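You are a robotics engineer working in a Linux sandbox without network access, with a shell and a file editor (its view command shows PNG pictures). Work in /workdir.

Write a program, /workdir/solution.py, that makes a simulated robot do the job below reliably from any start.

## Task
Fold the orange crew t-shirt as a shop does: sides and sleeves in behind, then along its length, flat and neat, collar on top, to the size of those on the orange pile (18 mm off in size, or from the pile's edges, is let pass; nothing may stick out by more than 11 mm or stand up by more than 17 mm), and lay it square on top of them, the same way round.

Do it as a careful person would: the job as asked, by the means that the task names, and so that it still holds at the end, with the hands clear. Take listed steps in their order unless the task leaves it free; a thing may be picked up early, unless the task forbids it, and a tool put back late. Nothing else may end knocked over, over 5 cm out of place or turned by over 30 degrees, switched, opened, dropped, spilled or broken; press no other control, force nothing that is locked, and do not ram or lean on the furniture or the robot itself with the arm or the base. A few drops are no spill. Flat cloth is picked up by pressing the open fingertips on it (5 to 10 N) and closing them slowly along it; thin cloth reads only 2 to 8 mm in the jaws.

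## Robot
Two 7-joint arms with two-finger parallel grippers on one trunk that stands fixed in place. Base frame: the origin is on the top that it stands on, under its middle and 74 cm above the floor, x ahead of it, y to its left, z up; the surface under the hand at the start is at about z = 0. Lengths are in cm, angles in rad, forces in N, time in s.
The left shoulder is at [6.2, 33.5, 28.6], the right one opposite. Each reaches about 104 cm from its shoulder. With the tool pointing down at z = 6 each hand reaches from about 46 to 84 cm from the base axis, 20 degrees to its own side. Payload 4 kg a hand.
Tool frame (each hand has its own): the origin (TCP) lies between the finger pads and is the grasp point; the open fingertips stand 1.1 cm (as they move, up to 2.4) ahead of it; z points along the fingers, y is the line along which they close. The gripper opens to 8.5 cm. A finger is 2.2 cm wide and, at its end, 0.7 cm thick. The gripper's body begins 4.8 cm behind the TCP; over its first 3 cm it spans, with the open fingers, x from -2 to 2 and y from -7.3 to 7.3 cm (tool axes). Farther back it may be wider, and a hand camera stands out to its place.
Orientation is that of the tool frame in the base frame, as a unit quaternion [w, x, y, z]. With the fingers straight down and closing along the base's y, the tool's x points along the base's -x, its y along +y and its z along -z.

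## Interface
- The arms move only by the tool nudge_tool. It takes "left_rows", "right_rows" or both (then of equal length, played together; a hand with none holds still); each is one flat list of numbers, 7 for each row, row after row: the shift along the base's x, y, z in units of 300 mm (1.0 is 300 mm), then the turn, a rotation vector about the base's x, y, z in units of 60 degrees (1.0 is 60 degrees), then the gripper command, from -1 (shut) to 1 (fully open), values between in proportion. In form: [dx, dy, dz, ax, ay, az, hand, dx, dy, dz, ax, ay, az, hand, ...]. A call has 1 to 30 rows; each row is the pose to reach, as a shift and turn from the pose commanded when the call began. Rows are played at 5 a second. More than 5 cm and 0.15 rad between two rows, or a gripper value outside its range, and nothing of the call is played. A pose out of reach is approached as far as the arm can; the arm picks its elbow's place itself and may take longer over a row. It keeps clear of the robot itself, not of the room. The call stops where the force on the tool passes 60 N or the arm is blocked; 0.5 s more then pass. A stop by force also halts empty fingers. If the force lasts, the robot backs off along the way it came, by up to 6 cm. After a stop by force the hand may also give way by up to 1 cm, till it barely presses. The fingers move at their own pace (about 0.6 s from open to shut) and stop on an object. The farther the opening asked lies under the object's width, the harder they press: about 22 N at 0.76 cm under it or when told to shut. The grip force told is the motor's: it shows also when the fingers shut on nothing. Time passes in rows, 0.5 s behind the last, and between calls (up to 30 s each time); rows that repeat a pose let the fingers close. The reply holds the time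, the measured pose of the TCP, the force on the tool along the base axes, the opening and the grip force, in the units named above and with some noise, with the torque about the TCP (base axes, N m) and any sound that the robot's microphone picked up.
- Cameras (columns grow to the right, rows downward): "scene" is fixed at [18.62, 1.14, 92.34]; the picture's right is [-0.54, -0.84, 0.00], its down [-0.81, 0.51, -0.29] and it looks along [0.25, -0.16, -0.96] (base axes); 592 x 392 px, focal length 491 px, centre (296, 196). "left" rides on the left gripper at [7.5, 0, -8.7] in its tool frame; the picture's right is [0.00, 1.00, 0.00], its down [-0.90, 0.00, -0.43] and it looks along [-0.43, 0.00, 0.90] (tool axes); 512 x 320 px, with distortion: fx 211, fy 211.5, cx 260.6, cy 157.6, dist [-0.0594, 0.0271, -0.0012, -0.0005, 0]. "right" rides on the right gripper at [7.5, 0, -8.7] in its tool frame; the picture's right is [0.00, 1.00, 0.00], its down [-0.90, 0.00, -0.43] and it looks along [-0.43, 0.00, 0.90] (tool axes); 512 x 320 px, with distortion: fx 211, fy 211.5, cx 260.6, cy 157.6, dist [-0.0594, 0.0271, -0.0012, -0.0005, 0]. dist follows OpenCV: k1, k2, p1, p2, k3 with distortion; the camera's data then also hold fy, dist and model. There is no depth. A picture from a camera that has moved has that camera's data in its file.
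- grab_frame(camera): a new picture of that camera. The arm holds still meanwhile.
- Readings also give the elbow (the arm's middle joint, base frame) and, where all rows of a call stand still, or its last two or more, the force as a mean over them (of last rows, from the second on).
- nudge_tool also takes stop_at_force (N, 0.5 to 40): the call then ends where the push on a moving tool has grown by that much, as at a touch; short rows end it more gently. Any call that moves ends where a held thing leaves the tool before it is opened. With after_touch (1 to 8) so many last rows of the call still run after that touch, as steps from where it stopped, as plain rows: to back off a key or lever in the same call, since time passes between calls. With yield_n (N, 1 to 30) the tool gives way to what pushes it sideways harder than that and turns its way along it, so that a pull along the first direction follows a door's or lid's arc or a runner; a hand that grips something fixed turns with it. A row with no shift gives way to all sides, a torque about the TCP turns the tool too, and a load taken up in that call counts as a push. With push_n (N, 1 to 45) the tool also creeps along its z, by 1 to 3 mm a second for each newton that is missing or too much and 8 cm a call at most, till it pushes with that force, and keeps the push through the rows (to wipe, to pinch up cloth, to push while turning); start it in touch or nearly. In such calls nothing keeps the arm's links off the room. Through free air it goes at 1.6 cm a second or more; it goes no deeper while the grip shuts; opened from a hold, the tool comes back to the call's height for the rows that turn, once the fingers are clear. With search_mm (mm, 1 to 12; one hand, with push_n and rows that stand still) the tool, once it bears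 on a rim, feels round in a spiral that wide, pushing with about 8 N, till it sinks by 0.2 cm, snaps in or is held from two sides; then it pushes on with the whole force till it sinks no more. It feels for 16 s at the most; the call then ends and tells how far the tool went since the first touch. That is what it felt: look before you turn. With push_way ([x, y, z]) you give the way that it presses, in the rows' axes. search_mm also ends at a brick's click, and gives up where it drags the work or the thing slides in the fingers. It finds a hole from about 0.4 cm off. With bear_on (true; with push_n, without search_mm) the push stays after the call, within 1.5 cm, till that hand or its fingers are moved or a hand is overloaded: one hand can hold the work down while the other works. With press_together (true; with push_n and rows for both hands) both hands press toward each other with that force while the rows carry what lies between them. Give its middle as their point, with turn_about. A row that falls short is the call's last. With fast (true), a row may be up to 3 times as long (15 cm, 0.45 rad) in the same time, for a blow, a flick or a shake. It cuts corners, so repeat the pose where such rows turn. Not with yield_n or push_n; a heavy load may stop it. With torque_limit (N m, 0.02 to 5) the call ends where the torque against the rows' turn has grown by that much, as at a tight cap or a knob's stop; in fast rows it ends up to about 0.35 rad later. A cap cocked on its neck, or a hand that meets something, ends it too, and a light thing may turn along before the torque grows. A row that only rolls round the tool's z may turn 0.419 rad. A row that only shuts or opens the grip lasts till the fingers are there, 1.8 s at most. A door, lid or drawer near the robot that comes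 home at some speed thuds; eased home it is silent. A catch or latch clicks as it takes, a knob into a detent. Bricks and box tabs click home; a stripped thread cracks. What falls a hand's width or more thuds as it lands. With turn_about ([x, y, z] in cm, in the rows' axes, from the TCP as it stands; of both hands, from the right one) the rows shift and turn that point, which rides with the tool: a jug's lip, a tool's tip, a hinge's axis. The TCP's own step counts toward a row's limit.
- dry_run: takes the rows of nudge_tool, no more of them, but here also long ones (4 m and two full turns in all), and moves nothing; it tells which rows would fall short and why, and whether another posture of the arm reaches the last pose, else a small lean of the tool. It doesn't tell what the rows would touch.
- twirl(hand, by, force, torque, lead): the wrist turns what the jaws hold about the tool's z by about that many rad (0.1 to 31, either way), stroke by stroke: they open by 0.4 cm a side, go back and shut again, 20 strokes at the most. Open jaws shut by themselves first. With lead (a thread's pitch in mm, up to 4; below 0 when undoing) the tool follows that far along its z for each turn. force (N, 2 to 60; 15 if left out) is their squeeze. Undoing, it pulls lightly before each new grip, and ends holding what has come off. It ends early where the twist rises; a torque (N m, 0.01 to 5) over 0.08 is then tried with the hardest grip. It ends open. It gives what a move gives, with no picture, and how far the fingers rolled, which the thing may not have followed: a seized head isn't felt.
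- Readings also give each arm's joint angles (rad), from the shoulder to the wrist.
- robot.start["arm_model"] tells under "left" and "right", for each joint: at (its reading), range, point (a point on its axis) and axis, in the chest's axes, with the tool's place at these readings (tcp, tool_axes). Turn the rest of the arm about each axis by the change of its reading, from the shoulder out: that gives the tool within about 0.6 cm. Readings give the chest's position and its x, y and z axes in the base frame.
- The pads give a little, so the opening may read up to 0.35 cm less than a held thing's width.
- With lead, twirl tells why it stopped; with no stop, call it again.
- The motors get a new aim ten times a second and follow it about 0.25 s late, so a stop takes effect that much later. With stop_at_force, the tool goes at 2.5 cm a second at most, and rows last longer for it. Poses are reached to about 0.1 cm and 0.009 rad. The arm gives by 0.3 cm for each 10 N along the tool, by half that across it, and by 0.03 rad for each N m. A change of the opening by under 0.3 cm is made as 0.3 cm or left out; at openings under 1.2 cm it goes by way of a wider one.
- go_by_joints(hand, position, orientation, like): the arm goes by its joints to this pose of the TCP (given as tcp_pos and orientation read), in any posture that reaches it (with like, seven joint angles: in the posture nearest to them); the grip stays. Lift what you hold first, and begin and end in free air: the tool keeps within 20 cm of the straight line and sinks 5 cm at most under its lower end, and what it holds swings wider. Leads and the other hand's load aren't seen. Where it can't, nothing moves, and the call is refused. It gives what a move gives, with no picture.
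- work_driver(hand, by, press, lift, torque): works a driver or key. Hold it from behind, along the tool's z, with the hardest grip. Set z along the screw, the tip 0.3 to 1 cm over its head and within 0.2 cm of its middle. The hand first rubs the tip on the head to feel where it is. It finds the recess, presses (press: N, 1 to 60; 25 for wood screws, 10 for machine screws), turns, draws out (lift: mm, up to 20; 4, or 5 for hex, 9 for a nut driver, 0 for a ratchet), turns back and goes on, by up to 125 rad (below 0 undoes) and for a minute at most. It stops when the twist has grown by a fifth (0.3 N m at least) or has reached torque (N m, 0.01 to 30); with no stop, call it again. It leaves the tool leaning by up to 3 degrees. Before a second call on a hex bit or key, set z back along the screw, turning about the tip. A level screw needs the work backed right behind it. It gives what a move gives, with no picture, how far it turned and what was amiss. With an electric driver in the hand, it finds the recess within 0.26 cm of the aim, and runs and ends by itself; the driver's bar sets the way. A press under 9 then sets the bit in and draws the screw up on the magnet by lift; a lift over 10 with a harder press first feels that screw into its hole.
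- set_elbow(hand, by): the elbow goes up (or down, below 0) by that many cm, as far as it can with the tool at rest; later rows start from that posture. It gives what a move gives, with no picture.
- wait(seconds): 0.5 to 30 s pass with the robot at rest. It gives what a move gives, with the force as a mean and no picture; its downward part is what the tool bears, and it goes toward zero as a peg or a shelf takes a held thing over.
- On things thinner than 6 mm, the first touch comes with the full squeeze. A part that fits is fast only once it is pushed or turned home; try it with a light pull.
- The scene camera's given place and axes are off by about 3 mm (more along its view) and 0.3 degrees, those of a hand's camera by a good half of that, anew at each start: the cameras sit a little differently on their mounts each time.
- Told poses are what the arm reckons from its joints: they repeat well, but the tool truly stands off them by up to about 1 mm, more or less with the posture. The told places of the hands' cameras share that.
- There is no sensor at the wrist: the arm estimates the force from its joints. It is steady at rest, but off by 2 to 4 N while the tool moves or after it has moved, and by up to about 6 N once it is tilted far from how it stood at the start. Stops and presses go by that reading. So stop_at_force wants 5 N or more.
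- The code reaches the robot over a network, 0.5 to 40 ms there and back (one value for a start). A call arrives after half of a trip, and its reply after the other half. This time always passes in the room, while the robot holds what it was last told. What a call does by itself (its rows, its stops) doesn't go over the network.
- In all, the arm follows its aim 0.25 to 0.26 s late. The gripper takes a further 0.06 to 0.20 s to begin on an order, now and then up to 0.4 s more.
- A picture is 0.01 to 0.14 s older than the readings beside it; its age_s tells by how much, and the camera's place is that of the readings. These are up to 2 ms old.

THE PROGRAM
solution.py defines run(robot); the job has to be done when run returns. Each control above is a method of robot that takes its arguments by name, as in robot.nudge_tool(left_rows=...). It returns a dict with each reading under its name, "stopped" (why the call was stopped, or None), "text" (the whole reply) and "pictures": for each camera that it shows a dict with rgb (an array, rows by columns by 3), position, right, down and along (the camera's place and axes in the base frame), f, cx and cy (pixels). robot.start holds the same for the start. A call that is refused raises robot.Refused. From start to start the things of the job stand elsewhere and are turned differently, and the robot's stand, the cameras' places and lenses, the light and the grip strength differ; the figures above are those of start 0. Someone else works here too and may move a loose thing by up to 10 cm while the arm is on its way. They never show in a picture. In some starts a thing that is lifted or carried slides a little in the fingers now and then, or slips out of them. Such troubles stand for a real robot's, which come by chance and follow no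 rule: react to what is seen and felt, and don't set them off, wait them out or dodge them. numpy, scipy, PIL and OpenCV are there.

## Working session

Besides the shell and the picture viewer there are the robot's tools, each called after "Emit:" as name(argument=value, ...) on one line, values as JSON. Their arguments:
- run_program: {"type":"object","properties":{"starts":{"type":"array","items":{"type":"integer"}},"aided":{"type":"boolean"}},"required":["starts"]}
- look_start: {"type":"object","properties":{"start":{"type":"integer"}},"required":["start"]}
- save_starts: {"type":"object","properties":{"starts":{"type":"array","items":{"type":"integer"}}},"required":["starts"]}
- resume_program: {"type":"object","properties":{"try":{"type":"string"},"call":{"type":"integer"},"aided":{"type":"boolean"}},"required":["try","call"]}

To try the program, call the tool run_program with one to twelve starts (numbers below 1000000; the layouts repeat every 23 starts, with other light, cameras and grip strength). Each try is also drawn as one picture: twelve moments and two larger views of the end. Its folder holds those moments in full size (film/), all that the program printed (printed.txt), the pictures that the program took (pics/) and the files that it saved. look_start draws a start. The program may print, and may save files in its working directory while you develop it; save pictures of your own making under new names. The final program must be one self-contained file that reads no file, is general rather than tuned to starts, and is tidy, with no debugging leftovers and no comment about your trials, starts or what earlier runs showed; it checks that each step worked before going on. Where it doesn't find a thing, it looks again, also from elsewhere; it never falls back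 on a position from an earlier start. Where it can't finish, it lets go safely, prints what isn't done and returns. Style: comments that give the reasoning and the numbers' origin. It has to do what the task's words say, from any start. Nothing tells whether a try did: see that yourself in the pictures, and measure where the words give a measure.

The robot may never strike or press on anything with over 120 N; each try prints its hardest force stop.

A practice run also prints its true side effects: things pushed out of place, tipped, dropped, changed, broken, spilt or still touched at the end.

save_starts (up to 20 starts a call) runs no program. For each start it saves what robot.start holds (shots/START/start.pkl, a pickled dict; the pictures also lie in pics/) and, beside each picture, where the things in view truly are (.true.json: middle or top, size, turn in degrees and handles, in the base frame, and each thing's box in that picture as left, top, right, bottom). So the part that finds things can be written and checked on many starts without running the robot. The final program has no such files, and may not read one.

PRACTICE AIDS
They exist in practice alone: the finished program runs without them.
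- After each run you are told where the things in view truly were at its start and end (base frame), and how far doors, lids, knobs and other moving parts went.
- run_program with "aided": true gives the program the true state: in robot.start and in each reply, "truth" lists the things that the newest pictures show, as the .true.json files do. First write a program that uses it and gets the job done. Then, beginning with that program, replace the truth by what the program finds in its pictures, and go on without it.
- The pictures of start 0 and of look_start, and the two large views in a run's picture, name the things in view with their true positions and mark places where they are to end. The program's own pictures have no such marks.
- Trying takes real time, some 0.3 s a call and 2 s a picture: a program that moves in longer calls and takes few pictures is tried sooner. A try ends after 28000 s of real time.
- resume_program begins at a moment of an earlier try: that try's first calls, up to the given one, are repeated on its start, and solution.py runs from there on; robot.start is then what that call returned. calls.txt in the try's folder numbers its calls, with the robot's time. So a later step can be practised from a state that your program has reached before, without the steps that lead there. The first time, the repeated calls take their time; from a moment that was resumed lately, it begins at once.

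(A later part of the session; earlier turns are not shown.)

```bash
cd /workdir; cat src/f_hands.py
```

```text
# ------------------------------------------------------------ handling cloth

HOVER = 9.0                     # fingertips over the cloth before a pinch


class Hold:
    """A pinch at a point of the cloth's edge, `out` pointing off the cloth.

    Without `across`, one fingertip is set down `bite` inside the edge and stays
    there, while the other sweeps the edge up against it. With it, both are set
    down `bite` inside and close along that direction, raising a small ridge.
    `swings` are turns of the closing line that do as well, `splays` leans that keep
    two hands apart, `support` the height of what the cloth lies on."""

    def __init__(self, point, out, bite=3.0, opening=5.0, across=None, swings=(0,), splays=((0, 0),), support=0.0):
        self.point, self.out, self.across = np.array(point), unit(out), across
        self.bite, self.opening, self.swings, self.splays, self.support = bite, opening, swings, np.array(splays, float), support

    def closing(self, swing):
        return turned(self.out if self.across is None else self.across, swing)

    def spots(self, swing):
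        """The middle between the fingertips when they touch down, and when shut."""
        if self.across is not None:
            return (self.point - self.out * self.bite,) * 2
        shut = self.point - self.closing(swing) * (self.bite - 0.2)
        return shut + self.closing(swing) * (self.opening / 2 - 0.2), shut

    def fingers(self, swing):
        """Where the two fingertips touch down."""
        return self.spots(swing)[0] + np.outer((1, -1), self.closing(swing)) * (self.opening / 2 + 0.4)

    def placed(self, frame):
        """This hold, given in a frame, as it is on the top."""
        return Hold(frame.world(self.point), frame.way(self.out), self.bite, self.opening,
                    None if self.across is None else frame.way(self.across),
                    [swing * frame.handedness() for swing in self.swings], frame.way(self.splays), self.support)


def turn_price(degrees):
    """For turning the line between two hands that hold the shirt."""
    return (degrees / 100) ** 4


class Lay:
    """A kind of lay, and its price at every place on the bench.

    In a lay the shirt is lifted by one hold, or two that are `span` apart when taut,
    until it hangs free by its length `hang`; then it is drawn down onto the top so
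    that it trails out flat behind the hands. It ends in a frame: the origin between
    the hands, the first axis toward the first hold, the second along the cloth.

    judge(frames) prices how the shirt would lie, `then` is the kind that follows,
    `drags` are (length of the draw, its price), and the hands may end up to
    `overhang` beyond the top's edge."""
    TURNS = np.arange(0, 360, 10)

    def __init__(self, rig, bench, span, hang, drags, judge, then=None, overhang=-2.0):
        self.span, self.hang = span, hang
        self.offsets = np.array([span / 2, -span / 2] if span else [0.0])
        xy = bench.grid.xy[::2, ::2].reshape(-1, 2)
        reach = np.sort([rig.reach(h, xy) for h in HANDS], 0)[len(self.offsets) - 1]
        xy = xy[(xy[:, 0] > 0) & (reach < 2) & (bench.depth(xy) > -overhang) & (bench.clear(xy) > 0)]
        place, turn, side = (v.ravel() for v in np.meshgrid(range(len(xy)), range(len(self.TURNS)), range(2 if span else 1)))
        first = heading(self.TURNS[turn])
        frames = Frame(xy[place], first, left_of(first) * (1 - 2 * side)[:, None])
        low = frames.world(np.c_[self.offsets, 0 * self.offsets])
        fit = ((np.minimum(bench.clear(low), bench.pile.distance(low)) > 3) & (bench.depth(low) > -overhang)).all(1)
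        frames, turn, side = frames[fit], turn[fit], side[fit]
        self.own = judge(frames) + (then.onward[side, turn] if then else 0.0)
        best = np.argsort(self.own)[:15000]
        self.frames, self.own = frames[best], self.own[best]
        self.draws = {hands: [self.priced(rig, bench, hands, *drag) for drag in drags]
                      for hands in itertools.permutations(HANDS, len(self.offsets))}
        # What this kind of lay costs at least, for a shirt that lies in some direction.
        least = np.full((2, len(self.TURNS)), 9.0)
        np.minimum.at(least, (side[best], turn[best]), np.min([price for draws in self.draws.values() for price, _ in draws], 0))
        self.onward = (least[:, None] + turn_price(wrap(self.TURNS[:, None] - self.TURNS))).min(2) - least.min()

    def priced(self, rig, bench, hands, drag, extra):
        """The price in each frame, and the length of its draw: shorter where the
        cloth can be drawn in over the top's edge."""
        frames, span, hang, way = self.frames, self.span, self.hang, -self.frames.second
        low = frames.world(np.c_[self.offsets, 0 * self.offsets])
        draw = np.clip(np.maximum(bench.depth(low).max(1) + 5, 5) / np.maximum(frames.second @ bench.normal, 0.01), hang / 2, drag)
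        high = low - (way * draw[:, None])[:, None]
        price = self.own + extra
        for k, h in enumerate(hands):
            price += rig.reach(h, low[:, k], way if span else None, 3.0, -30.0 if span else 0.0)
            price += (rig.reach(h, high[:, k], None, hang, limit=72.0) + rig.reach(h, (low[:, k] + high[:, k]) / 2, None, hang / 2)) / 2
        if span:
            price += sum(rig.tangle({h: xy[:, k] for k, h in enumerate(hands)}) for xy in (low, high))
        else:           # hung by one point the shirt has a heavy end, which must not hang over the edge
            price += short(bench.depth(high[:, 0]), 4.0) / 5
        # The columns must be clear of the strip that the cloth is drawn over; the mast's
        # foot, the pile and the like had better be.
        for column in bench.columns:
            a, b = frames.local(column).T
            price += short(np.maximum(np.abs(a) - max(span / 2, 4), np.maximum(b - draw, -b)), 11.0) / 3
        swept = np.concatenate([high[:, :1] + (high[:, -1:] - high[:, :1]) * np.linspace(0, 1, 8)[:, None] + (way * b)[:, None]
                                for b in (0, 6, 12)], 1)
        return price + short(bench.clear(swept), 1.0).max(1) / 20 + (bench.pile.distance(swept) < 0).mean(1), draw


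class Hands:
    """Looking at cloth, pinching it, and laying it down."""

    def __init__(self, robot):
        self.rig = Rig(robot)
        self.bench = Bench(self.rig)

    # Looking

    def pictures_of(self, centre, long_way, height=58.0, apart=12.0):
        """Pictures of a place from both hands, side by side over it; from one, where
        there is no room for both."""
        rig = self.rig
        left = long_way * np.sign(long_way[1] + 1e-6) * apart
        plan = rig.rehearse({h: view_ways(rig.arms[h], centre + side * left, height, long_way)
                             for h, side in zip(HANDS, (1, -1))}, breadth=90)
        if plan is None:
            return [self.picture_of(centre, height, long_way)]
        rig.begin(plan)
        pictures = [rig.picture(h) for h in HANDS]
        self.bench.learn(pictures)
        return pictures

    def picture_of(self, centre, height, long_way=None, offset=None):
        """One hand's picture of a place, from straight above it or `offset` aside."""
        rig = self.rig

        def ways(i):
            found = view_ways(rig.arms[HANDS[i]], centre, height, long_way)
            if offset is not None:
                found = [(norm((p + r @ CAMERA_PLACE)[:2] - centre - offset) / 15, [(p, r)], None)
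                         for _, [(p, r)], _ in found]
            return {HANDS[i]: found}

        i, plan = rig.choose([0.2 * rig.reach(h, centre) for h in HANDS], ways)
        rig.begin(plan)
        picture = rig.picture(HANDS[i])
        self.bench.learn([picture])
        return picture

    # Pinching

    def pinch_ways(self, hand, hold):
        """The ways (as in Rig.trial) in which a hand can take a hold. The tool leans
        only about its closing line, so that both fingertips touch."""
        arm, ways = self.rig.arms[hand], []
        for swing, splay, flip in itertools.product(hold.swings, hold.splays, (1, -1)):
            closing, (spot, _) = hold.closing(swing), hold.spots(swing)
            if hold.support == 0 and self.bench.room(hold.fingers(swing)).min() < 0.7:
                continue
            side = left_of(closing)
            lean = arm.easy_lean(at(spot, hold.support + 2), side * (splay @ side), side, 36 - norm(splay) / 2)
            r = tool_down(closing * flip, lean)
            p = tips_at(at(spot, hold.support), r, hold.opening)
            ways.append(((abs(swing) + norm(lean)) / 150, [(p + UP * HOVER, r), (p, r)], (swing, flip, tuple(splay))))
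        return ways

    def carry_pose(self, hand, p, closing, wish=(0.0, 0.0), way=None, limit=60):
        """The tool at p, leaning as little off `wish` as the arm's reach allows."""
        arm = self.rig.arms[hand]
        lean = arm.easy_lean(p, np.array(wish)) if way is None else arm.easy_lean(
            p, arm.easy_lean(p, np.array(wish), way, limit), None, 24)
        return p, tool_down(closing, lean)

    def check_edge(self, hand, hold):
        """See from close above that the edge is still where it was, and aim at it anew."""
        picture = self.rig.picture(hand)
        steps = np.arange(-4.5, 4.6, 0.15)
        xy = hold.point + steps[:, None, None] * hold.out + np.linspace(-0.6, 0.6, 5)[:, None] * left_of(hold.out)
        seen, red = picture.sample(np.concatenate([xy, np.full((*xy.shape[:2], 1), 0.6)], -1), picture.redness)
        seen = seen.all(1)
        if seen[np.abs(steps) < 1.5].all():
            cloth = np.median(red, 1) - self.bench.wood_colour(picture)[0] > CLOTH_RED / 2
            edges = steps[:-1][cloth[:-1] & ~cloth[1:] & seen[:-1] & seen[1:]] + 0.075
            if len(edges) == 0 or np.abs(edges).min() > 3.0:
                raise Trouble("the cloth is no longer where it was seen")
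            hold.point = hold.point + hold.out * edges[np.abs(edges).argmin()]

    def pinch(self, plan, holds, check=True):
        """Take the holds (one for each hand of the plan)."""
        rig = self.rig
        rig.begin(plan)
        for h, hold in holds.items():
            if check:
                self.check_edge(h, hold)
        down = {h: tips_at(at(hold.spots(plan.notes[h][0])[0], hold.support), rig.aim[h][1], hold.opening)
                for h, hold in holds.items()}
        rig.move({h: (down[h] + UP * 4, None, holds[h].opening) for h in holds} | {"rows": 3},
                 {h: (down[h] + UP * 1.2,) for h in holds}, {h: (down[h] + UP * 0.15,) for h in holds} | {"rows": 2})
        # The arm gives by 0.4 cm for 10 N: where it stands now is the cloth's level, and
        # 0.25 cm under that presses with 6 N. The tips grow longer as they close.
        rig.move({h: (tips_at(at(hold.spots(plan.notes[h][0])[1], hold.support + rig.pose(h)[0][2] - down[h][2] - 0.3),
                              rig.aim[h][1], 0.0), None, 0.0) for h, hold in holds.items()} | {"rows": 5})
        self.check_grip(holds)

    def check_grip(self, hands):
        if any(self.rig.opening(h) < 0.12 for h in hands):      # cloth reads 0.2 cm or more
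            raise Trouble("the fingers hold no cloth")

    def stretch(self, most, step):
        """Draw the hands apart until the cloth between them is taut: beyond that
        its pull grows by 2 N for each cm."""
        rig, slack = self.rig, np.inf
        way = unit(rig.aim["left"][0] - rig.aim["right"][0])
        while norm(rig.aim["left"][0] - rig.aim["right"][0]) < most:
            rig.move({h: (rig.aim[h][0] + way * side * step / 2,) for h, side in zip(HANDS, (1, -1))})
            pull = (rig.force("right") - rig.force("left")) @ way / 2
            slack = min(slack, pull, 1.0)
            if pull > max(slack, -1.0) + 2.5:
                break
        self.check_grip(HANDS)
        return norm(rig.aim["left"][0] - rig.aim["right"][0])

    def let_go(self, legs):
        """Open a little while drawing off along the first leg, which leaves the cloth
        lying flat; open fully on the way up."""
        rig = self.rig
        first, *rest = legs
        rig.withdraw({h: (rig.aim[h][0] + (p - rig.aim[h][0]) * 0.25, None, 4.0) for h, (p, r) in first.items()} | {"rows": 3},
                     first, *({h: (*pose, OPEN) for h, pose in leg.items()} for leg in rest))

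    # Choosing places

    def home(self):
        """The roomiest place that both hands reach."""
        xy = self.bench.grid.xy[60:110, 60:140].reshape(-1, 2)
        price = short(self.bench.room(xy), 25) / 10 + sum(self.rig.reach(h, xy) for h in HANDS)
        return xy[(price + np.abs(xy[:, 1]) / 50).argmin()]

    def pinch_price(self, frames, *holds):
        """A rough price for taking holds (one or two) that are given in frames."""
        rig, prices, spots = self.rig, [], [frames.world(hold.spots(0)[1]) for hold in holds]
        for hands in itertools.permutations(HANDS, len(holds)):
            price = rig.tangle(dict(zip(hands, spots))) if len(holds) == 2 else 0.0
            for h, hold, spot in zip(hands, holds, spots):
                price = price + np.min([rig.reach(h, spot, frames.way(left_of(hold.closing(swing)))) + abs(swing) / 150
                                        for swing in hold.swings], 0)
            prices.append(price)
        # Cloth seldom lies just as planned, so 3 cm of room are asked round the fingers.
        return np.min(prices, 0) + sum((short(self.bench.room(frames.world(hold.fingers(0))).min(-1), 3.0) / 2.5) ** 2
                                       for hold in holds)

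    # Laying

    def lay(self, holds, kind, handedness=None, later=None):
        """Lift the shirt by the holds and lay it in one of the frames of that kind of
        Lay (if given, of that handedness). Returns the frame."""
        rig, frames, span, hang, count = self.rig, kind.frames, kind.span, kind.hang, len(kind.frames.origin)
        start = np.array([hold.point for hold in holds])
        middle = start.mean(0)
        turn = wrap(bearing(frames.first) - bearing(start[0] - start[-1])) if span else np.zeros(count)
        allowed = True if handedness is None else frames.handedness() == handedness
        options, totals, traits = [], [], []
        for hands, draws in kind.draws.items():
            pinches = {h: self.pinch_ways(h, hold) for h, hold in zip(hands, holds)}
            pinches = {h: list({way[2]: way for _, way, _, _ in rig.trial(h, ways)}.values()) for h, ways in pinches.items()}
            plan = rig.rehearse(pinches)
            for price, draw in draws if plan else ():
                # On the way there the cloth hangs under the hands, and must pass the columns.
                there = frames.origin + frames.second * draw[:, None]
                for f in (0.25, 0.5, 0.75):
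                    line = heading(bearing(start[0] - start[-1]) + f * turn)[:, None] * np.linspace(-0.5, 0.5, 5)[:, None] * span
                    passing = (middle + (there - middle) * f)[:, None] + line
                    price = price + short(norm(passing[:, :, None] - self.bench.columns).min((1, 2)), 12.0) / 8
                options.append((hands, pinches, draw))
                totals.append(np.where(allowed, price + plan.cost / 2 + turn_price(turn), np.inf))
                traits.append(np.c_[frames.origin / 7, frames.first * 3, frames.second, np.full(count, HANDS.index(hands[0]))])
        if not options:
            raise Trouble("the arms do not reach the holds")

        def build(index):
            (hands, pinches, draw), i = options[index // count], index % count
            frame, way, built = frames[i], -frames.second[i], {}
            for h, hold, a in zip(hands, holds, kind.offsets):
                arm, built[h] = rig.arms[h], []
                # Until it is stretched the cloth is given 4 cm of slack, or what it had.
                near = np.sign(a) * min(abs(a) - 2, norm(hold.point - middle) - hold.bite / 2)
                high, midway, low, off = frame.world([(near, draw[i]), (a, 0.36 * draw[i]), (a, 0), (a, -4)])
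                between = (middle + frame.world((0, draw[i]))) / 2 + turned(unit(hold.point - middle), turn[i] / 2) * abs(near)
                turns_at = [0, turn[i] / 2] + [turn[i]] * 5 if span else [
                    wrap(bearing(arm.outward(xy)) - bearing(arm.outward(hold.point)))
                    for xy in (hold.point, between, high, midway, low, low, low)]
                # The fingers trail at the end, so that what they hold lies down forward.
                back = -way * (30 if span else 0)
                stops = [(at(between, 0.75 * hang), (0, 0)), (at(high, hang + 4), (0, 0)), (at(midway, 0.45 * hang + 2), back / 2),
                         (at(low, 3.3), back), (at(off, 4.8), back), (at(off, 14), back / 2)]
                for price, poses, note in pinches[h]:
                    swing, flip, _ = note
                    carried = [self.carry_pose(h, p, turned(hold.closing(swing) * flip, t), wish, way if span else None)
                               for (p, wish), t in zip(stops, turns_at[1:])]
                    built[h].append((price, poses + [(poses[1][0] + UP * 8, poses[1][1])] + carried, note))
            return built

        index, plan = rig.choose(np.concatenate(totals), build, np.concatenate(traits),
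                                 later and (lambda index: later(frames[index % count])))
        hands, frame = options[index // count][0], frames[index % count]
        self.note("lay", hands, frame.origin, round(bearing(-frame.second)), options[index // count][2][index % count], round(plan.cost, 2), np.concatenate(totals)[index], kind.own[index % count], plan)
        self.pinch(plan, dict(zip(hands, holds)))
        rig.move(plan.leg(2), plan.leg(3), plan.leg(4))
        self.check_grip(hands)
        wider = at(frame.first) * (self.stretch(span + 5, 1.0) - 0.7 - span) / 2 if span else 0.0
        legs = [{h: (plan.poses[h][k][0] + wider * sign, plan.poses[h][k][1]) for h, sign in zip(hands, (1, -1))}
                for k in range(5, 9)]
        rig.move(*legs[:2])
        self.check_grip(hands)
        self.let_go(legs[2:])
        return frame

    # Folding over

    def plan_flip(self, holds, targets, apex, landing, trail):
        """The plan and the hands for turning held edges over so that they come to lie
        at the targets, on cloth `landing` high. The fingertips go in an arc lower than
        a half circle, `apex` high at most, lest the rest is dragged along."""
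        def build(i):
            built = {}
            for h, hold, target in zip(orders[i], holds, targets):
                built[h], way = [], unit(target - hold.point)
                for price, poses, note in self.pinch_ways(h, hold):
                    swing, flip, splay = note
                    begin, end = hold.point + way * hold.bite, target - way * hold.bite
                    top = min(0.42 * norm(end - begin), apex)
                    stops = [(begin + (end - begin) * f, z, lean) for f, z, lean in (
                        (0.0, 1.0 + landing / 2, 0), (0.2, 0.75 * top, 0), (0.5, top, 0), (0.8, 0.68 * top + 0.4, 0.5), (1.0, landing, 1))]
                    stops += [(end + way * 4, landing + 1.5, 1), (end + way * 4, landing + 10, 0.5)]
                    carried = []
                    for xy, z, lean in stops:
                        r = self.carry_pose(h, at(xy, z + 2), hold.closing(swing) * flip, splay - way * trail * lean)[1]
                        carried.append((at(xy, z) - r[:, 2] * fingertip(0.0), r))
                    built[h].append((price + norm(carried[4][1][:2, 2] + way * np.radians(trail)) / 3, poses + carried, note))
            return built

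        orders = list(itertools.permutations(HANDS, len(holds)))
        i, plan = self.rig.choose([0.0, 0.0], build)
        return plan, orders[i]

    def flip(self, holds, *how):
        plan, hands = self.plan_flip(holds, *how)
        self.note("flip", hands, round(plan.cost, 2), plan)
        self.pinch(plan, dict(zip(hands, holds)))
        self.rig.move(*(plan.leg(k) for k in range(2, 7)))
        self.check_grip(hands)
        self.let_go([plan.leg(7), plan.leg(8)])

    def make_safe(self):
        """After a step went wrong: put down on the top what is still held, open the
        hands and raise them."""
        rig = self.rig
        rig.aim = {h: rig.pose(h) for h in HANDS}
        for h in HANDS:
            if rig.grip[h] < OPEN and rig.opening(h) < 0.12:
                rig.play({h: (rig.aim[h][0] + UP * 2, None, OPEN), "rows": 3})
        holding = [h for h in HANDS if rig.opening(h) < 3.0]
        if holding:
            middle = np.mean([rig.aim[h][0] for h in holding], 0)
            if middle[2] > 12:
                shift = self.home() - middle[:2]
                for z in (middle[2], 9.0):
                    rig.play({h: self.carry_pose(h, at(rig.aim[h][0][:2] + shift, z), rig.aim[h][1][:2, 1]) for h in holding})
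                    shift = np.zeros(2)
        for h in HANDS:
            p = rig.aim[h][0]
            if rig.opening(h) < OPEN - 0.5:
                rig.play({h: (p + UP * 0.5, None, OPEN), "rows": 4})
            if p[2] < 15:
                rig.play({h: self.carry_pose(h, at(p, 16), rig.aim[h][1][:2, 1])})

    def note(self, *words):
        pass
```

```bash
cd /workdir; cat src/g_job.py; cat dev/dbg.py dev/dbg2.py; cat dev/films.py dev/tt.py
```

```text
# ------------------------------------------------------------------- the job

SWINGS = (0, 35, -35)           # a corner can be pinched from several sides
COLLAR_GRIP = 7.2               # each hand's distance from the middle in the last fold

# The fold that two hands lay comes to lie 1.2 cm beyond their fingertips.
FOLD_HANDS = np.array([(SHOULDER[0] - 2.2, FOLD - 1.2), (1.8, FOLD - 1.2)])


def fold_holds():
    """Holds on a side fold's line, at the shoulder and the hem, in the shirt's frame."""
    return [Hold(point, out, 1.8, 4.0, (0, 1), (0, 20, -20))
            for point, out in (((SHOULDER[0] - 0.4, FOLD + 0.8), (1, 0)), ((0.0, FOLD + 0.8), (-1, 0)))]


def side_holds(tip, hem):
    """Holds on the sleeve's tip and the hem's corner of the -v side."""
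    return [Hold(tip, (0, -1), 2.5, 4.5, swings=(0, 30, -30)), Hold(hem + (1.5, 0), (0, -1), 2.5, 4.5, swings=(0, -30, 20))]


def collar_holds():
    """Holds on both sides of the collar; the hands lean apart to pass each other."""
    return [Hold((47.1, side * COLLAR_GRIP), (1, 0), splays=[(0, -lean * side) for lean in (-8, 4, 16, 26)]) for side in (1, -1)]


class Job(Hands):
    """The steps from the heap to the pile."""

    # The bench and the pile

    def survey(self):
        """Map the bench and find the pile. Returns where the shirt seems to be."""
        rig, bench = self.rig, self.bench
        spheres = {h: rig.spheres(h)[0] for h in HANDS}
        pictures = [Picture(data, camera, spheres) for camera, data in rig.robot.start["pictures"].items()]
        bench.find_edge(pictures)
        bench.learn(pictures)
        rig.raise_elbows()
        # The middle of the strip that both hands work on, then to its left and right.
        middle = np.array([40.0, 0.0])
        middle -= bench.normal * short(bench.depth(middle), 22)
        for shift in (15, 45, -20):
            place = middle + bench.along * min(shift, rig.walls[1][1] - middle @ bench.along - 25)
            new = self.pictures_of(place, bench.along, 58, 20)
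            bench.find_edge(new)
            pictures += new
            view = TopView(pictures, bench, np.array([35.0, 15.0]), np.array([75.0, 105.0]), 3.0, cell=0.5)
            if self.measure_pile(find_slab(view)[0].centre):
                view = TopView(pictures, bench, np.array([35.0, 15.0]), np.array([75.0, 105.0]), 1.5, bench.pile.box(1.5), 0.5)
                try:
                    return Cloth(view, bench).centre
                except Trouble:
                    return middle
        raise Trouble("the pile was not found")

    def measure_pile(self, near):
        """Look at the pile from close above; at first also from aside, for its height."""
        bench = self.bench
        top = 4.0 if bench.pile is None else bench.pile.top
        for _ in range(2):
            above = self.picture_of(near, 42)
            slab, likeness = find_slab(TopView([above], bench, near, 32, top - 1), near, 15)
            if likeness > 0.7 and norm(slab.centre - near) < 6:
                break
            near = slab.centre
        if likeness < 0.7:
            return False
        if bench.pile is None:
            aside = self.picture_of(slab.centre, 42, offset=-16 * self.rig.arms[above.camera].outward(slab.centre))
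            height, agreement = print_height([above, aside], slab)
            top = height + 0.6 if agreement > 0.8 else top      # the print lies in a slight hollow
        # A folded shirt is widest about 1.7 cm under its top.
        view = TopView([above], bench, slab.centre, 22, top - 1.7)
        slab = fit_slab(view, find_slab(view, slab.centre, 4)[0])
        bench.pile = Slab(slab.centre, slab.along, slab.size, top)
        self.note("pile", slab.centre, bearing(slab.along), slab.size, top, likeness)
        return True

    def see_shirt(self, centre, long_way=None, height=58.0, name=""):
        """Find the whole shirt, looking first at `centre`."""
        bench = self.bench
        long_way = bench.along if long_way is None else long_way
        pictures, cloth = [], None
        elsewhere = iter((35, -35, 70, -70))
        while len(pictures) < 12:
            pictures += self.pictures_of(centre, long_way, height)
            under = TopView(pictures[-2:], bench, bench.pile.centre, 16, bench.pile.top - 1.7, cell=0.5)
            gone = under.known & ~under.cloth & (bench.pile.distance(under.grid.xy) < -2.5)
            if gone.sum() * 0.25 > 25 and np.mean(under.red[gone]) > -0.1:
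                self.measure_pile(bench.pile.centre)        # bare top shows there: it was moved
            try:
                cloth = Cloth(TopView(pictures, bench, centre, 55, 0.5, bench.pile.box(1.5)), bench)
            except Trouble:
                centre = centre + bench.along * next(elsewhere, 0)
                continue
            if (cloth.unseen < 4 and norm(cloth.centre - centre) < 20) or len(pictures) >= 6:
                break
            if len(pictures) >= 4:
                pictures.append(self.rig.picture("scene"))
            centre, long_way = cloth.centre, turned(long_way, 0 if len(pictures) < 4 else 60)
        if cloth is None:
            raise Trouble("the shirt was not found")
        self.show(cloth, name)
        return cloth

    def show(self, *what):
        pass

    # Where to work

    def plan_lays(self):
        """Price the four kinds of lay, the last first: each must leave the shirt where
        the hands can go on with it."""
        rig, bench, home = self.rig, self.bench, self.home()

        def lying(frames, outline):
            xy = frames.world(spread_over(outline))
            return bench.cramp(xy) + (norm(xy.mean(-2) - home) / 45) ** 2

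        def folded(frames):
            shirt = shirt_in(frames, *FOLD_HANDS)
            ends = [shirt.world((3.0, v)) for v in (COLLAR_GRIP, -COLLAR_GRIP)]
            landing = np.minimum(*(sum(rig.reach(h, xy, None, 4.0) for h, xy in zip(hands, ends)) for hands in (HANDS, HANDS[::-1])))
            return (2 * lying(shirt, ONE_FOLDED) + short(bench.room(shirt.world(STRIP)), 2.0).max(1) / 2
                    + self.pinch_price(shirt, *side_holds(TIP * MIRROR, HEM * MIRROR))
                    + (self.pinch_price(shirt, *collar_holds()) + landing) / 2)

        def opened(frames):
            shirt = shirt_in(frames, TIP, HEM)
            trailing = Frame(shirt.origin, shirt.first, -shirt.second)
            return (lying(shirt, OUTLINE) / 2 + bench.cramp(shirt.world(spread_over(STRIP)))
                    + self.pinch_price(trailing, *fold_holds()))

        half = DIAGONAL / 2 - 1

        def halved(frames):
            pairs = [(Hold((side * 8, 34), (0, 1), swings=SWINGS), Hold((side * half, 1), (side, 0), swings=SWINGS)) for side in (1, -1)]
            return (lying(frames, np.array([(half, 0), (14, 33), (-14, 33), (-half, 0)]))
                    + sum(np.minimum(self.pinch_price(frames, *pair), 3.0) for pair in pairs) / 2)

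        def long(frames):
            ends = (Hold((0, 54), (0, 1), swings=SWINGS), Hold((0, -1), (0, -1), swings=SWINGS))
            turn = np.round(bearing(frames.second) / 10).astype(int) % 18
            return (lying(frames, np.array([(0, 0), (8, 15), (8, 42), (0, 55), (-8, 42), (-8, 15)]))
                    + self.pinch_price(frames, *ends) + self.diagonal.onward.reshape(4, 18).min(0)[turn])

        self.fold = Lay(rig, bench, norm(np.subtract(*FOLD_HANDS)), 37, ((48, 0), (43, 0.2), (39, 0.6)), folded)
        self.side = Lay(rig, bench, norm(TIP - HEM) - 4, 50, ((56, 0), (48, 0.2), (42, 0.5)), opened, self.fold, 8.0)
        self.diagonal = Lay(rig, bench, DIAGONAL - 6, 34, ((40, 0), (33, 0.2), (26, 0.6)), halved)
        self.lane = Lay(rig, bench, 0, 56, ((58, 0), (50, 0.4)), long)

    # Spreading the shirt

    def corner(self, cloth, merit):
        """A hold at the edge point with the most merit, sharp corners preferred."""
        merit = merit - 12 * cloth.share - 3 * short(self.bench.room(cloth.rim + cloth.out * 2), 1.5)
        merit -= short(1.5, np.minimum(*(self.rig.reach(h, cloth.rim) for h in HANDS))) * 5
        k = merit.argmax()
        return Hold(cloth.rim[k], cloth.out[k], swings=SWINGS)

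    def lay_lane(self, hold):
        """Hung by one point, the shirt's lowest point is a corner: a sleeve's tip or
        the hem's. Lay it out long, so that this corner is the far end."""
        return self.lay([hold], self.lane)

    def lay_diagonal(self, holds):
        """Hung by a hem corner and the opposite sleeve, the shirt falls into two
        halves; the other sleeve's tip hangs lowest, 35 cm, nearer to the hem corner."""
        return self.lay(holds, self.diagonal)

    def lay_side(self, tip, hem):
        """Hung by a sleeve and the hem corner under it, the shirt falls open."""
        return shirt_in(self.lay([tip, hem], self.side), TIP, HEM)

    def lay_fold(self, shirt):
        """Lifted by the line of a side fold and drawn across its body, the shirt is
        turned over and comes to lie with that side folded on top."""
        holds = [hold.placed(shirt) for hold in fold_holds()]
        return shirt_in(self.lay(holds, self.fold, shirt.handedness()), *FOLD_HANDS)
# development helpers, appended to the program's parts
import os, time, pickle, traceback
def log(*a):
    with open('log.txt','a') as f: print(*a,file=f)
def start_no():
    import re
    return int(re.findall(r'start(\d+)',os.getcwd())[-1])
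class Spy:
    def __init__(s,robot):
        s.robot=robot; s.start=robot.start; s.Refused=robot.Refused; s.n=0; s.pics=[]; s.tag=''; s.truth={}; s.last=robot.start; s.t0=time.time()
        s.note(robot.start)
        if 'arm_model' not in s.start:
            log('resumed; keys',list(s.start))
            s.start={**pickle.load(open(f'/workdir/shots/{start_no()%23}/start.pkl','rb')),**s.start}
    def note(s,r):
        for t in r.get('truth',[]) or []:
            if 'crew' in t['name']: s.truth['shirt']=t
            elif 'folded' in t['name'] and t['centre'][2]>2: s.truth['pile']=t
    def __getattr__(s,name):
        f=getattr(s.robot,name)
        def call(**k):
            t=time.time(); s.n+=1
            try: r=f(**k)
            except Exception as e:
                log(f'#{s.n} {name} REFUSED {e}'); raise
            s.note(r)
            if name=='grab_frame':
                s.pics.append((f'#{s.n} {s.tag}',k['camera'],dict(r['pictures'][k['camera']],joints={h:s.last[h+'_joint angles'] for h in HANDS},truth=dict(s.truth))))
                t=s.truth.get('shirt',{})
                log(f'#{s.n} pic[{len(s.pics)-1}] {k["camera"]} {s.tag}',*[t.get(x) for x in('own_corners','neck','lies_open','top_z')])
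            elif 'time' in r:
                s.last=r
                hs=[h for h in HANDS if h+'_rows' in k or k.get('hand')==h] or HANDS
                log(f'#{s.n} {name[:5]} {s.tag} t={r["time"]} real={time.time()-t:.0f}',*[f"{h[0]}:{np.round(r[h+'_tcp_pos'],1).tolist()} F{r[h+'_wrist_force']} o{r[h+'_opening']}" for h in hs],(r['stopped'] or '')[:110])
            return r
        return call
    def save(s):
        pickle.dump(s.pics,open('pics.pkl','wb')); log('END real',round(time.time()-s.t0),'sim',s.last['time'])
_shown=[0]
def show(grid,rgb,name,marks=(),lines=(),box=None):
    im=np.ascontiguousarray(rgb[::-1,::-1].astype('u1')); k=2 if grid.cell>=.2 and im.shape[0]<400 else 1
    im=cv2.resize(im,None,fx=k,fy=k,interpolation=cv2.INTER_CUBIC)
    def px(p):
        i=(np.asarray(p)[:2]-grid.low)/grid.cell
        return int((grid.shape[1]-.5-i[1])*k),int((grid.shape[0]-.5-i[0])*k)
    for j,l in enumerate(lines): cv2.polylines(im,[np.array([px(p) for p in l])],True,[(0,255,0),(0,255,255),(255,0,255)][j%3],1)
    for j,p in enumerate(marks):
        cv2.circle(im,px(p),3,(0,0,255),-1); cv2.putText(im,str(j),px(p),0,.45,(255,255,255),1)
    _shown[0]+=1
    cv2.imwrite(f'top_{_shown[0]:02d}_{name}.png',im[:,:,::-1])
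def variant():
    import fcntl
    with open('/workdir/dev/queue.txt','r+') as f:
        fcntl.flock(f,fcntl.LOCK_EX); L=f.read().split(); f.seek(0); f.truncate(); f.write(' '.join(L[1:]))
    log('variant',L[:1]); return L[0] if L else 'a'
def plan_pic(self,plan,name,poly=None):
    b=self.bench; k=2; g=b.grid; im=np.stack([(b.depth(g.xy)>0)*(90+90*(b.clearance>0))]*3,-1).astype('u1'); im=np.ascontiguousarray(cv2.resize(im,None,fx=k,fy=k)[::-1,::-1])
    px=lambda p:(int((g.shape[1]-.5-(p[1]-g.low[1]))*k),int((g.shape[0]-.5-(p[0]-g.low[0]))*k))
    cv2.fillPoly(im,[np.array([px(p) for p in b.pile.corners()])],(60,120,200))
    if poly is not None: cv2.polylines(im,[np.array([px(p) for p in poly])],True,(0,0,0),1)
    for h,P in plan.poses.items():
        c=(255,0,0) if h=='left' else (0,0,255); cv2.polylines(im,[np.array([px(p) for p,r in P])],False,c,1); cv2.circle(im,px(P[0][0]),4,c,1); cv2.circle(im,px(max(P,key=lambda t:t[0][2])[0]),3,c,-1)
    _shown[0]+=1; cv2.imwrite(f'plan_{_shown[0]:02d}_{name}.png',im[40:-40,30:-30])
def _note(self,*a):
    if isinstance(a[-1],Plan): plan_pic(self,a[-1],a[0],getattr(self,'poly',None)); a=a[:-1]
    log('NOTE',*[np.round(x,1).tolist() if isinstance(x,(np.ndarray,float)) and np.size(x)>1 else (round(float(x),2) if isinstance(x,float) else x) for x in a],'cpu',round(time.process_time()))
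_states=[]
def mosaic(view):
    P=view.grid.points(view.z); rgb=np.zeros((*view.grid.shape,3)); ws=np.zeros(view.grid.shape)+1e-30
    for p in view.pictures:
        seen,c=p.sample(P,p.rgb); w=seen*(unit(p.eye-P)[...,2]/norm(p.eye-P)*50)**12; rgb+=c*w[...,None]; ws+=w
    return rgb/ws[...,None]
def _show(self,cloth,name,lines=(),marks=None):
    v=cloth.view; t=self.rig.robot.truth.get('shirt'); b=self.bench
    c=np.clip(((cloth.centre-v.grid.low)/v.grid.cell).astype(int),0,None); n=int((40 if cloth.area>620 or 'lane' in name else 22)/v.grid.cell); lo=np.maximum(c-n,0); rgb=mosaic(v)[lo[0]:c[0]+n,lo[1]:c[1]+n]
    g=Grid(v.grid.low+lo*v.grid.cell,v.grid.low+(lo+rgb.shape[:2])*v.grid.cell-1e-6,v.grid.cell)
    k=v.grid.read(np.arange(v.known.size).reshape(v.known.shape).astype('f4'),cloth.rim,0).astype(int)
    full=mosaic(v); full.reshape(-1,3)[k]=(0,255,0); rgb=full[lo[0]:c[0]+n,lo[1]:c[1]+n]
    show(g,rgb,name,(t['own_corners']+[t['neck']] if t else []) if marks is None else marks,[None][:0]+list(lines))
    log('SEE',name,'area',round(cloth.area),'print',round(cloth.print_area),'unseen',cloth.unseen,'centre',np.round(cloth.centre,1))
    spy=self.rig.robot; ids=[[i for i,(_,_,d) in enumerate(spy.pics) if d['rgb'] is p.rgb] for p in v.pictures]
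    _states.append(dict(name=name,pics=[i[0] for i in ids if i],centre=(v.grid.xy[0,0]+v.grid.xy[-1,-1])/2,pile=b.pile.__dict__,normal=b.normal,offset=b.offset,clearance=b.clearance,walls=self.rig.walls,colours=dict(b.colours),truth=t,call=spy.n))
    pickle.dump(_states,open('states.pkl','wb')); pickle.dump(spy.pics,open('pics.pkl','wb'))
Job.note=_note; Job.show=_show
def why(g,ways):
    out=[];T={}
    for h,W in ways.items():
        arm=g.arms[h]; best=None
        for price,poses,note in W:
            for sw in SWIVELS:
                q=arm.postures(poses[0][0][None],poses[0][1][None],np.array([sw])); row=[]
                for k,(p,r) in enumerate(poses):
                    p0,r0=poses[max(k-1,0)]; w=(0,'')
                    for f in(.25,.5,.75,1):
                        goal=p0+(p-p0)*f; q=arm.follow(q,goal[None],(Rotation.from_rotvec(turn_between(r0,r)*f).as_matrix()@r0)[None],3); s=arm.spheres(q)
                        m=np.minimum(q-arm.low,arm.high-q)[0]; wl=g.walls; g.walls=[]; a=g.strain(h,q,s)[0]; g.walls=wl; b=g.strain(h,q,s)[0]-a; j=(short(m,.2)/.15).max()**2
                        c={'j%d'%m.argmin():j,'wall':b,'near':a-j,'miss':3*short(.3,norm(arm.forward(q)[0][0]-goal))}; kk=max(c,key=c.get); w=max(w,(sum(c.values()),kk))
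                    row.append(w)
                if best is None or max(row)[0]<max(best)[0]: best=row; P=poses
        out.append(h+' '+' '.join(f'{k}:{v:.1f}{n}@{np.round(P[k][0]).tolist()}' for k,(v,n) in enumerate(best) if v>.7) if best else h+' noway')
    return ' | '.join(out)
_choose=Rig.choose
def _ch(self,prices,build,*a,**k):
    try: return _choose(self,prices,build,*a,**k)
    except Trouble:
        for i in np.argsort(prices)[[0,3,12,40] if len(prices)>40 else [0]]: log('WHY',round(float(prices[i]),2),why(self,build(i)))
        raise
Rig.choose=_ch
import sys,glob,cv2,numpy as np
rows=[]
for d in sorted(d for g in sys.argv[1:] for d in glob.glob('/workdir/runs/'+g)):
    L=open(d+'/log.txt').readlines(); print(d[-12:],*[l.strip()[:100] for l in L if any(k in l for k in('variant','Trouble','Error'))],[l for l in L if 'pic[' in l][-1].strip()[-150:])
    try: a=cv2.imread(d+'/top_00_film.png'); b=cv2.imread(sorted(glob.glob(d+'/top_*'))[-1]); h,w=b.shape[:2]; b=cv2.resize(b[h//5:-h//5,w//10:-w//10],(400,300))
    except Exception: continue
    r=np.hstack([a,b]); rows.append(cv2.resize(r,(2000,int(r.shape[0]*2000/r.shape[1])),interpolation=cv2.INTER_AREA))
cv2.imwrite('/workdir/dev/v.png',np.vstack(rows))
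# tt.py cols size glob... : sheet of top views (cropped about the middle by CROP)
import sys,glob,cv2,numpy as np,os,re
c,W=int(sys.argv[1]),int(sys.argv[2]); k=float(os.environ.get('CROP',1))
key=lambda f:[int(x) for x in re.findall(r'\d+',f)]
fs=sorted({f for g in sys.argv[3:] for f in glob.glob('/workdir/runs/'+g)},key=key); ims=[]
for f in fs:
    a=cv2.imread(f); h,w=a.shape[:2]; a=a[int(h*(1-k)/2):int(h*(1+k)/2),int(w*(1-k)/2):int(w*(1+k)/2)]
    s=W/max(a.shape[:2]); a=cv2.resize(a,None,fx=s,fy=s,interpolation=cv2.INTER_AREA)[:W,:W]; im=np.zeros((W,W,3),'u1'); im[:a.shape[0],:a.shape[1]]=a
    d=f.split('/')[-2]; t=f"{d[:3]}s{d.split('start')[1]}L{key(d)[1]%23} {f.split('/')[-1][:-4].replace('top_','')}"
    cv2.putText(im,t,(3,13),0,.45,(0,0,0),3); cv2.putText(im,t,(3,13),0,.45,(0,255,255),1); ims.append(im)
while len(ims)%c: ims.append(ims[0]*0)
cv2.imwrite('/workdir/dev/v.png',np.vstack([np.hstack(ims[i:i+c]) for i in range(0,len(ims),c)]))
```

Emit:
resume_program(try="013_start60", call=79, aided=true)

```text
start 60: the program ran to its end; ended at 244 s after 30 calls; force stops 0; side effects: none; picture: runs/038_start60/film.png
truly, at the start (base frame, cm): orange crew t-shirt middle [39.8, 39.5, 3.0], its own corners (two of the hem, then the upper outer ends) [[47.7, 38.4, 0.2], [40.6, 42.5, 0.5], [40.0, 48.2, 0.1], [46.3, 31.3, 0.1]], the middle of its top edge [29.7, 40.8, 0.9], 18% lying open; folded orange t-shirt middle [35.8, 67.7, 3.1], turned 107.0 degrees; folded orange t-shirt middle [34.8, 66.4, 1.0], turned 105.0 degrees
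truly, at the end (base frame, cm): orange crew t-shirt middle [37.0, 2.0, 0.8], its own corners (two of the hem, then the upper outer ends) [[33.7, -22.4, 0.2], [43.9, -22.6, 0.2], [33.7, 10.5, 0.1], [38.9, 14.7, 1.6]], the middle of its top edge [37.1, 24.3, 0.2], 54% lying open; folded orange t-shirt middle [35.8, 67.7, 3.1], turned 107.0 degrees; folded orange t-shirt middle [34.8, 66.4, 1.0], turned 105.0 degrees
```

```bash
cd /workdir; python3 dev/films.py '038*'; cat runs/038*/log.txt | cut -c1-220
```

```text
/038_start60 variant ['21'] #29 pic[7] left  [[33.7, -22.4, 0.2], [43.9, -22.6, 0.2], [33.7, 10.5, 0.1], [38.9, 14.7, 1.6]] [37.1, 24.3, 0.2] 0.54 2.6
variant ['21']
NOTE ('left', 'right') 0.050663563498202155 {'left': (0, 1, (np.float64(0.0), np.float64(0.0))), 'right': (0, 1, (np.float64(0.0), np.float64(0.0)))}
#1 go_by  t=196.6 real=3 l:[36.2, 19.8, 11.2] F[-0.3, 1.7, -0.5] o8.48 
#2 go_by  t=201.4 real=3 r:[37.0, -20.8, 11.2] F[1.7, 1.6, 1.0] o8.53 
#3 pic[0] left  [[30.2, -22.4, 0.2], [49.4, -21.8, 1.7], [38.8, 15.0, 1.6], [21.8, 12.8, 0.5]] [47.0, 24.7, 0.2] 0.75 2.7
#4 pic[1] right  [[30.2, -22.4, 0.2], [49.4, -21.8, 1.7], [38.8, 15.0, 1.6], [21.8, 12.8, 0.5]] [47.0, 24.7, 0.2] 0.75 2.7
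#5 nudge  t=203.2 real=5 l:[36.2, 21.2, 2.5] F[-1.6, 1.8, 2.2] o4.03 r:[37.1, -20.9, 2.5] F[0.8, 1.4, 5.0] o4.07 
#6 nudge  t=210.3 real=39 l:[36.4, 21.2, 2.6] F[-0.5, 0.5, 7.0] o0.63 r:[37.2, -20.8, 2.7] F[1.2, 1.6, 9.2] o0.8 
#7 nudge  t=213.1 real=16 l:[20.0, 19.0, 41.9] F[0.8, 1.1, -2.1] o0.36 r:[19.9, -19.0, 42.0] F[3.1, 1.2, 0.7] o0.36 
#8 nudge  t=213.8 real=4 l:[20.0, 19.5, 42.0] F[-0.3, 1.5, -1.4] o0.36 r:[20.0, -19.5, 42.0] F[1.6, 2.9, 1.0] o0.36 
#9 nudge  t=214.4 real=3 l:[20.1, 20.0, 41.9] F[0.2, -0.1, -1.0] o0.36 r:[20.0, -20.0, 42.0] F[0.4, 3.2, 0.1] o0.36 
#10 nudge  t=215.2 real=3 l:[20.0, 20.5, 41.9] F[0.7, 0.1, -1.8] o0.36 r:[20.0, -20.6, 42.0] F[0.7, 2.8, -0.2] o0.36 
#11 nudge  t=215.9 real=4 l:[20.0, 21.0, 42.0] F[0.2, 1.4, -0.7] o0.36 r:[20.0, -21.0, 42.0] F[0.5, 2.0, 1.0] o0.36 
#12 nudge  t=216.6 real=3 l:[20.0, 21.5, 42.0] F[1.1, 1.6, -1.4] o0.36 r:[20.0, -21.6, 42.0] F[-1.5, 0.4, 1.0] o0.36 
#13 nudge  t=217.3 real=4 l:[20.0, 22.0, 42.0] F[0.1, 0.3, -1.4] o0.36 r:[20.0, -22.0, 42.0] F[0.6, 2.3, 2.0] o0.36 
#14 nudge  t=218.0 real=3 l:[20.1, 22.4, 41.9] F[1.1, -1.6, 0.4] o0.36 r:[20.0, -22.5, 42.0] F[1.5, 4.1, 1.1] o0.36 
#15 nudge  t=221.0 real=15 l:[49.0, 22.1, 23.4] F[-0.3, -0.3, -2.1] o0.36 r:[49.0, -22.2, 23.4] F[0.8, 2.2, -0.8] o0.36 
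#16 pic[2] scene  [[47.4, -22.6, 14.5], [45.2, -22.5, 0.2], [33.8, 10.5, 0.5], [47.3, 14.9, 7.8]] [48.7, 24.4, 12.3] 0.24 22.5
#17 nudge  t=223.2 real=13 l:[37.1, 22.2, 12.9] F[-0.1, -0.6, -1.2] o0.36 r:[37.0, -22.2, 12.9] F[0.7, 3.0, 0.7] o0.36 
#18 pic[3] scene  [[36.3, -22.6, 4.0], [45.1, -22.5, 0.2], [33.8, 10.5, 0.5], [39.9, 14.5, 1.4]] [40.8, 24.8, 2.8] 0.39 11.9
#19 nudge  t=224.3 real=10 l:[29.0, 22.2, 3.5] F[1.2, 0.0, -0.2] o0.36 r:[29.0, -22.2, 3.6] F[1.0, 2.4, 1.8] o0.36 
#20 pic[4] scene  [[33.7, -22.6, 0.2], [43.9, -22.6, 0.2], [33.7, 10.6, 0.1], [38.8, 14.8, 1.6]] [37.1, 24.6, 0.2] 0.53 2.7
#21 nudge  t=225.5 real=9 l:[28.0, 22.2, 3.9] F[1.2, 0.3, -1.8] o4.03 r:[28.0, -22.2, 3.9] F[1.5, 1.2, 1.7] o4.07 
#22 nudge  t=226.2 real=5 l:[25.0, 22.2, 5.0] F[1.1, 2.0, -1.2] o4.03 r:[25.0, -22.2, 5.0] F[0.8, 2.0, 0.2] o4.07 
#23 nudge  t=227.1 real=3 l:[25.0, 22.2, 14.0] F[-0.2, 0.2, -0.6] o8.53 r:[25.1, -22.2, 14.1] F[0.1, 2.6, 2.1] o8.53 
#24 go_by  t=231.4 real=3 l:[34.2, 12.1, 40.1] F[0.2, 0.9, -0.6] o8.53 
#25 go_by  t=237.6 real=4 r:[34.2, -12.1, 40.0] F[1.0, 1.0, -0.1] o8.53 
#26 pic[5] left  [[33.7, -22.4, 0.2], [43.9, -22.6, 0.2], [33.7, 10.5, 0.1], [38.9, 14.7, 1.6]] [37.1, 24.3, 0.2] 0.54 2.6
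#27 pic[6] right  [[33.7, -22.4, 0.2], [43.9, -22.6, 0.2], [33.7, 10.5, 0.1], [38.9, 14.7, 1.6]] [37.1, 24.3, 0.2] 0.54 2.6
#28 go_by  t=242.0 real=4 l:[37.8, 62.2, 32.1] F[1.2, 1.1, -0.6] o8.53 
#29 pic[7] left  [[33.7, -22.4, 0.2], [43.9, -22.6, 0.2], [33.7, 10.5, 0.1], [38.9, 14.7, 1.6]] [37.1, 24.3, 0.2] 0.54 2.6
NOTE pile [35.8, 68.1] 15.77 [23.9, 21.5] 4.1 0.9902787 cpu 2
SEE 21 area 1001 print 60 unseen 0.0 centre [37.1  0.4]
#30 wait  t=243.6 real=1 l:[37.8, 62.2, 32.1] F[1.2, 1.1, -0.5] o8.53 r:[34.3, -12.1, 40.0] F[1.1, 1.0, 0.0] o8.53 
END real 163 sim 243.6
```

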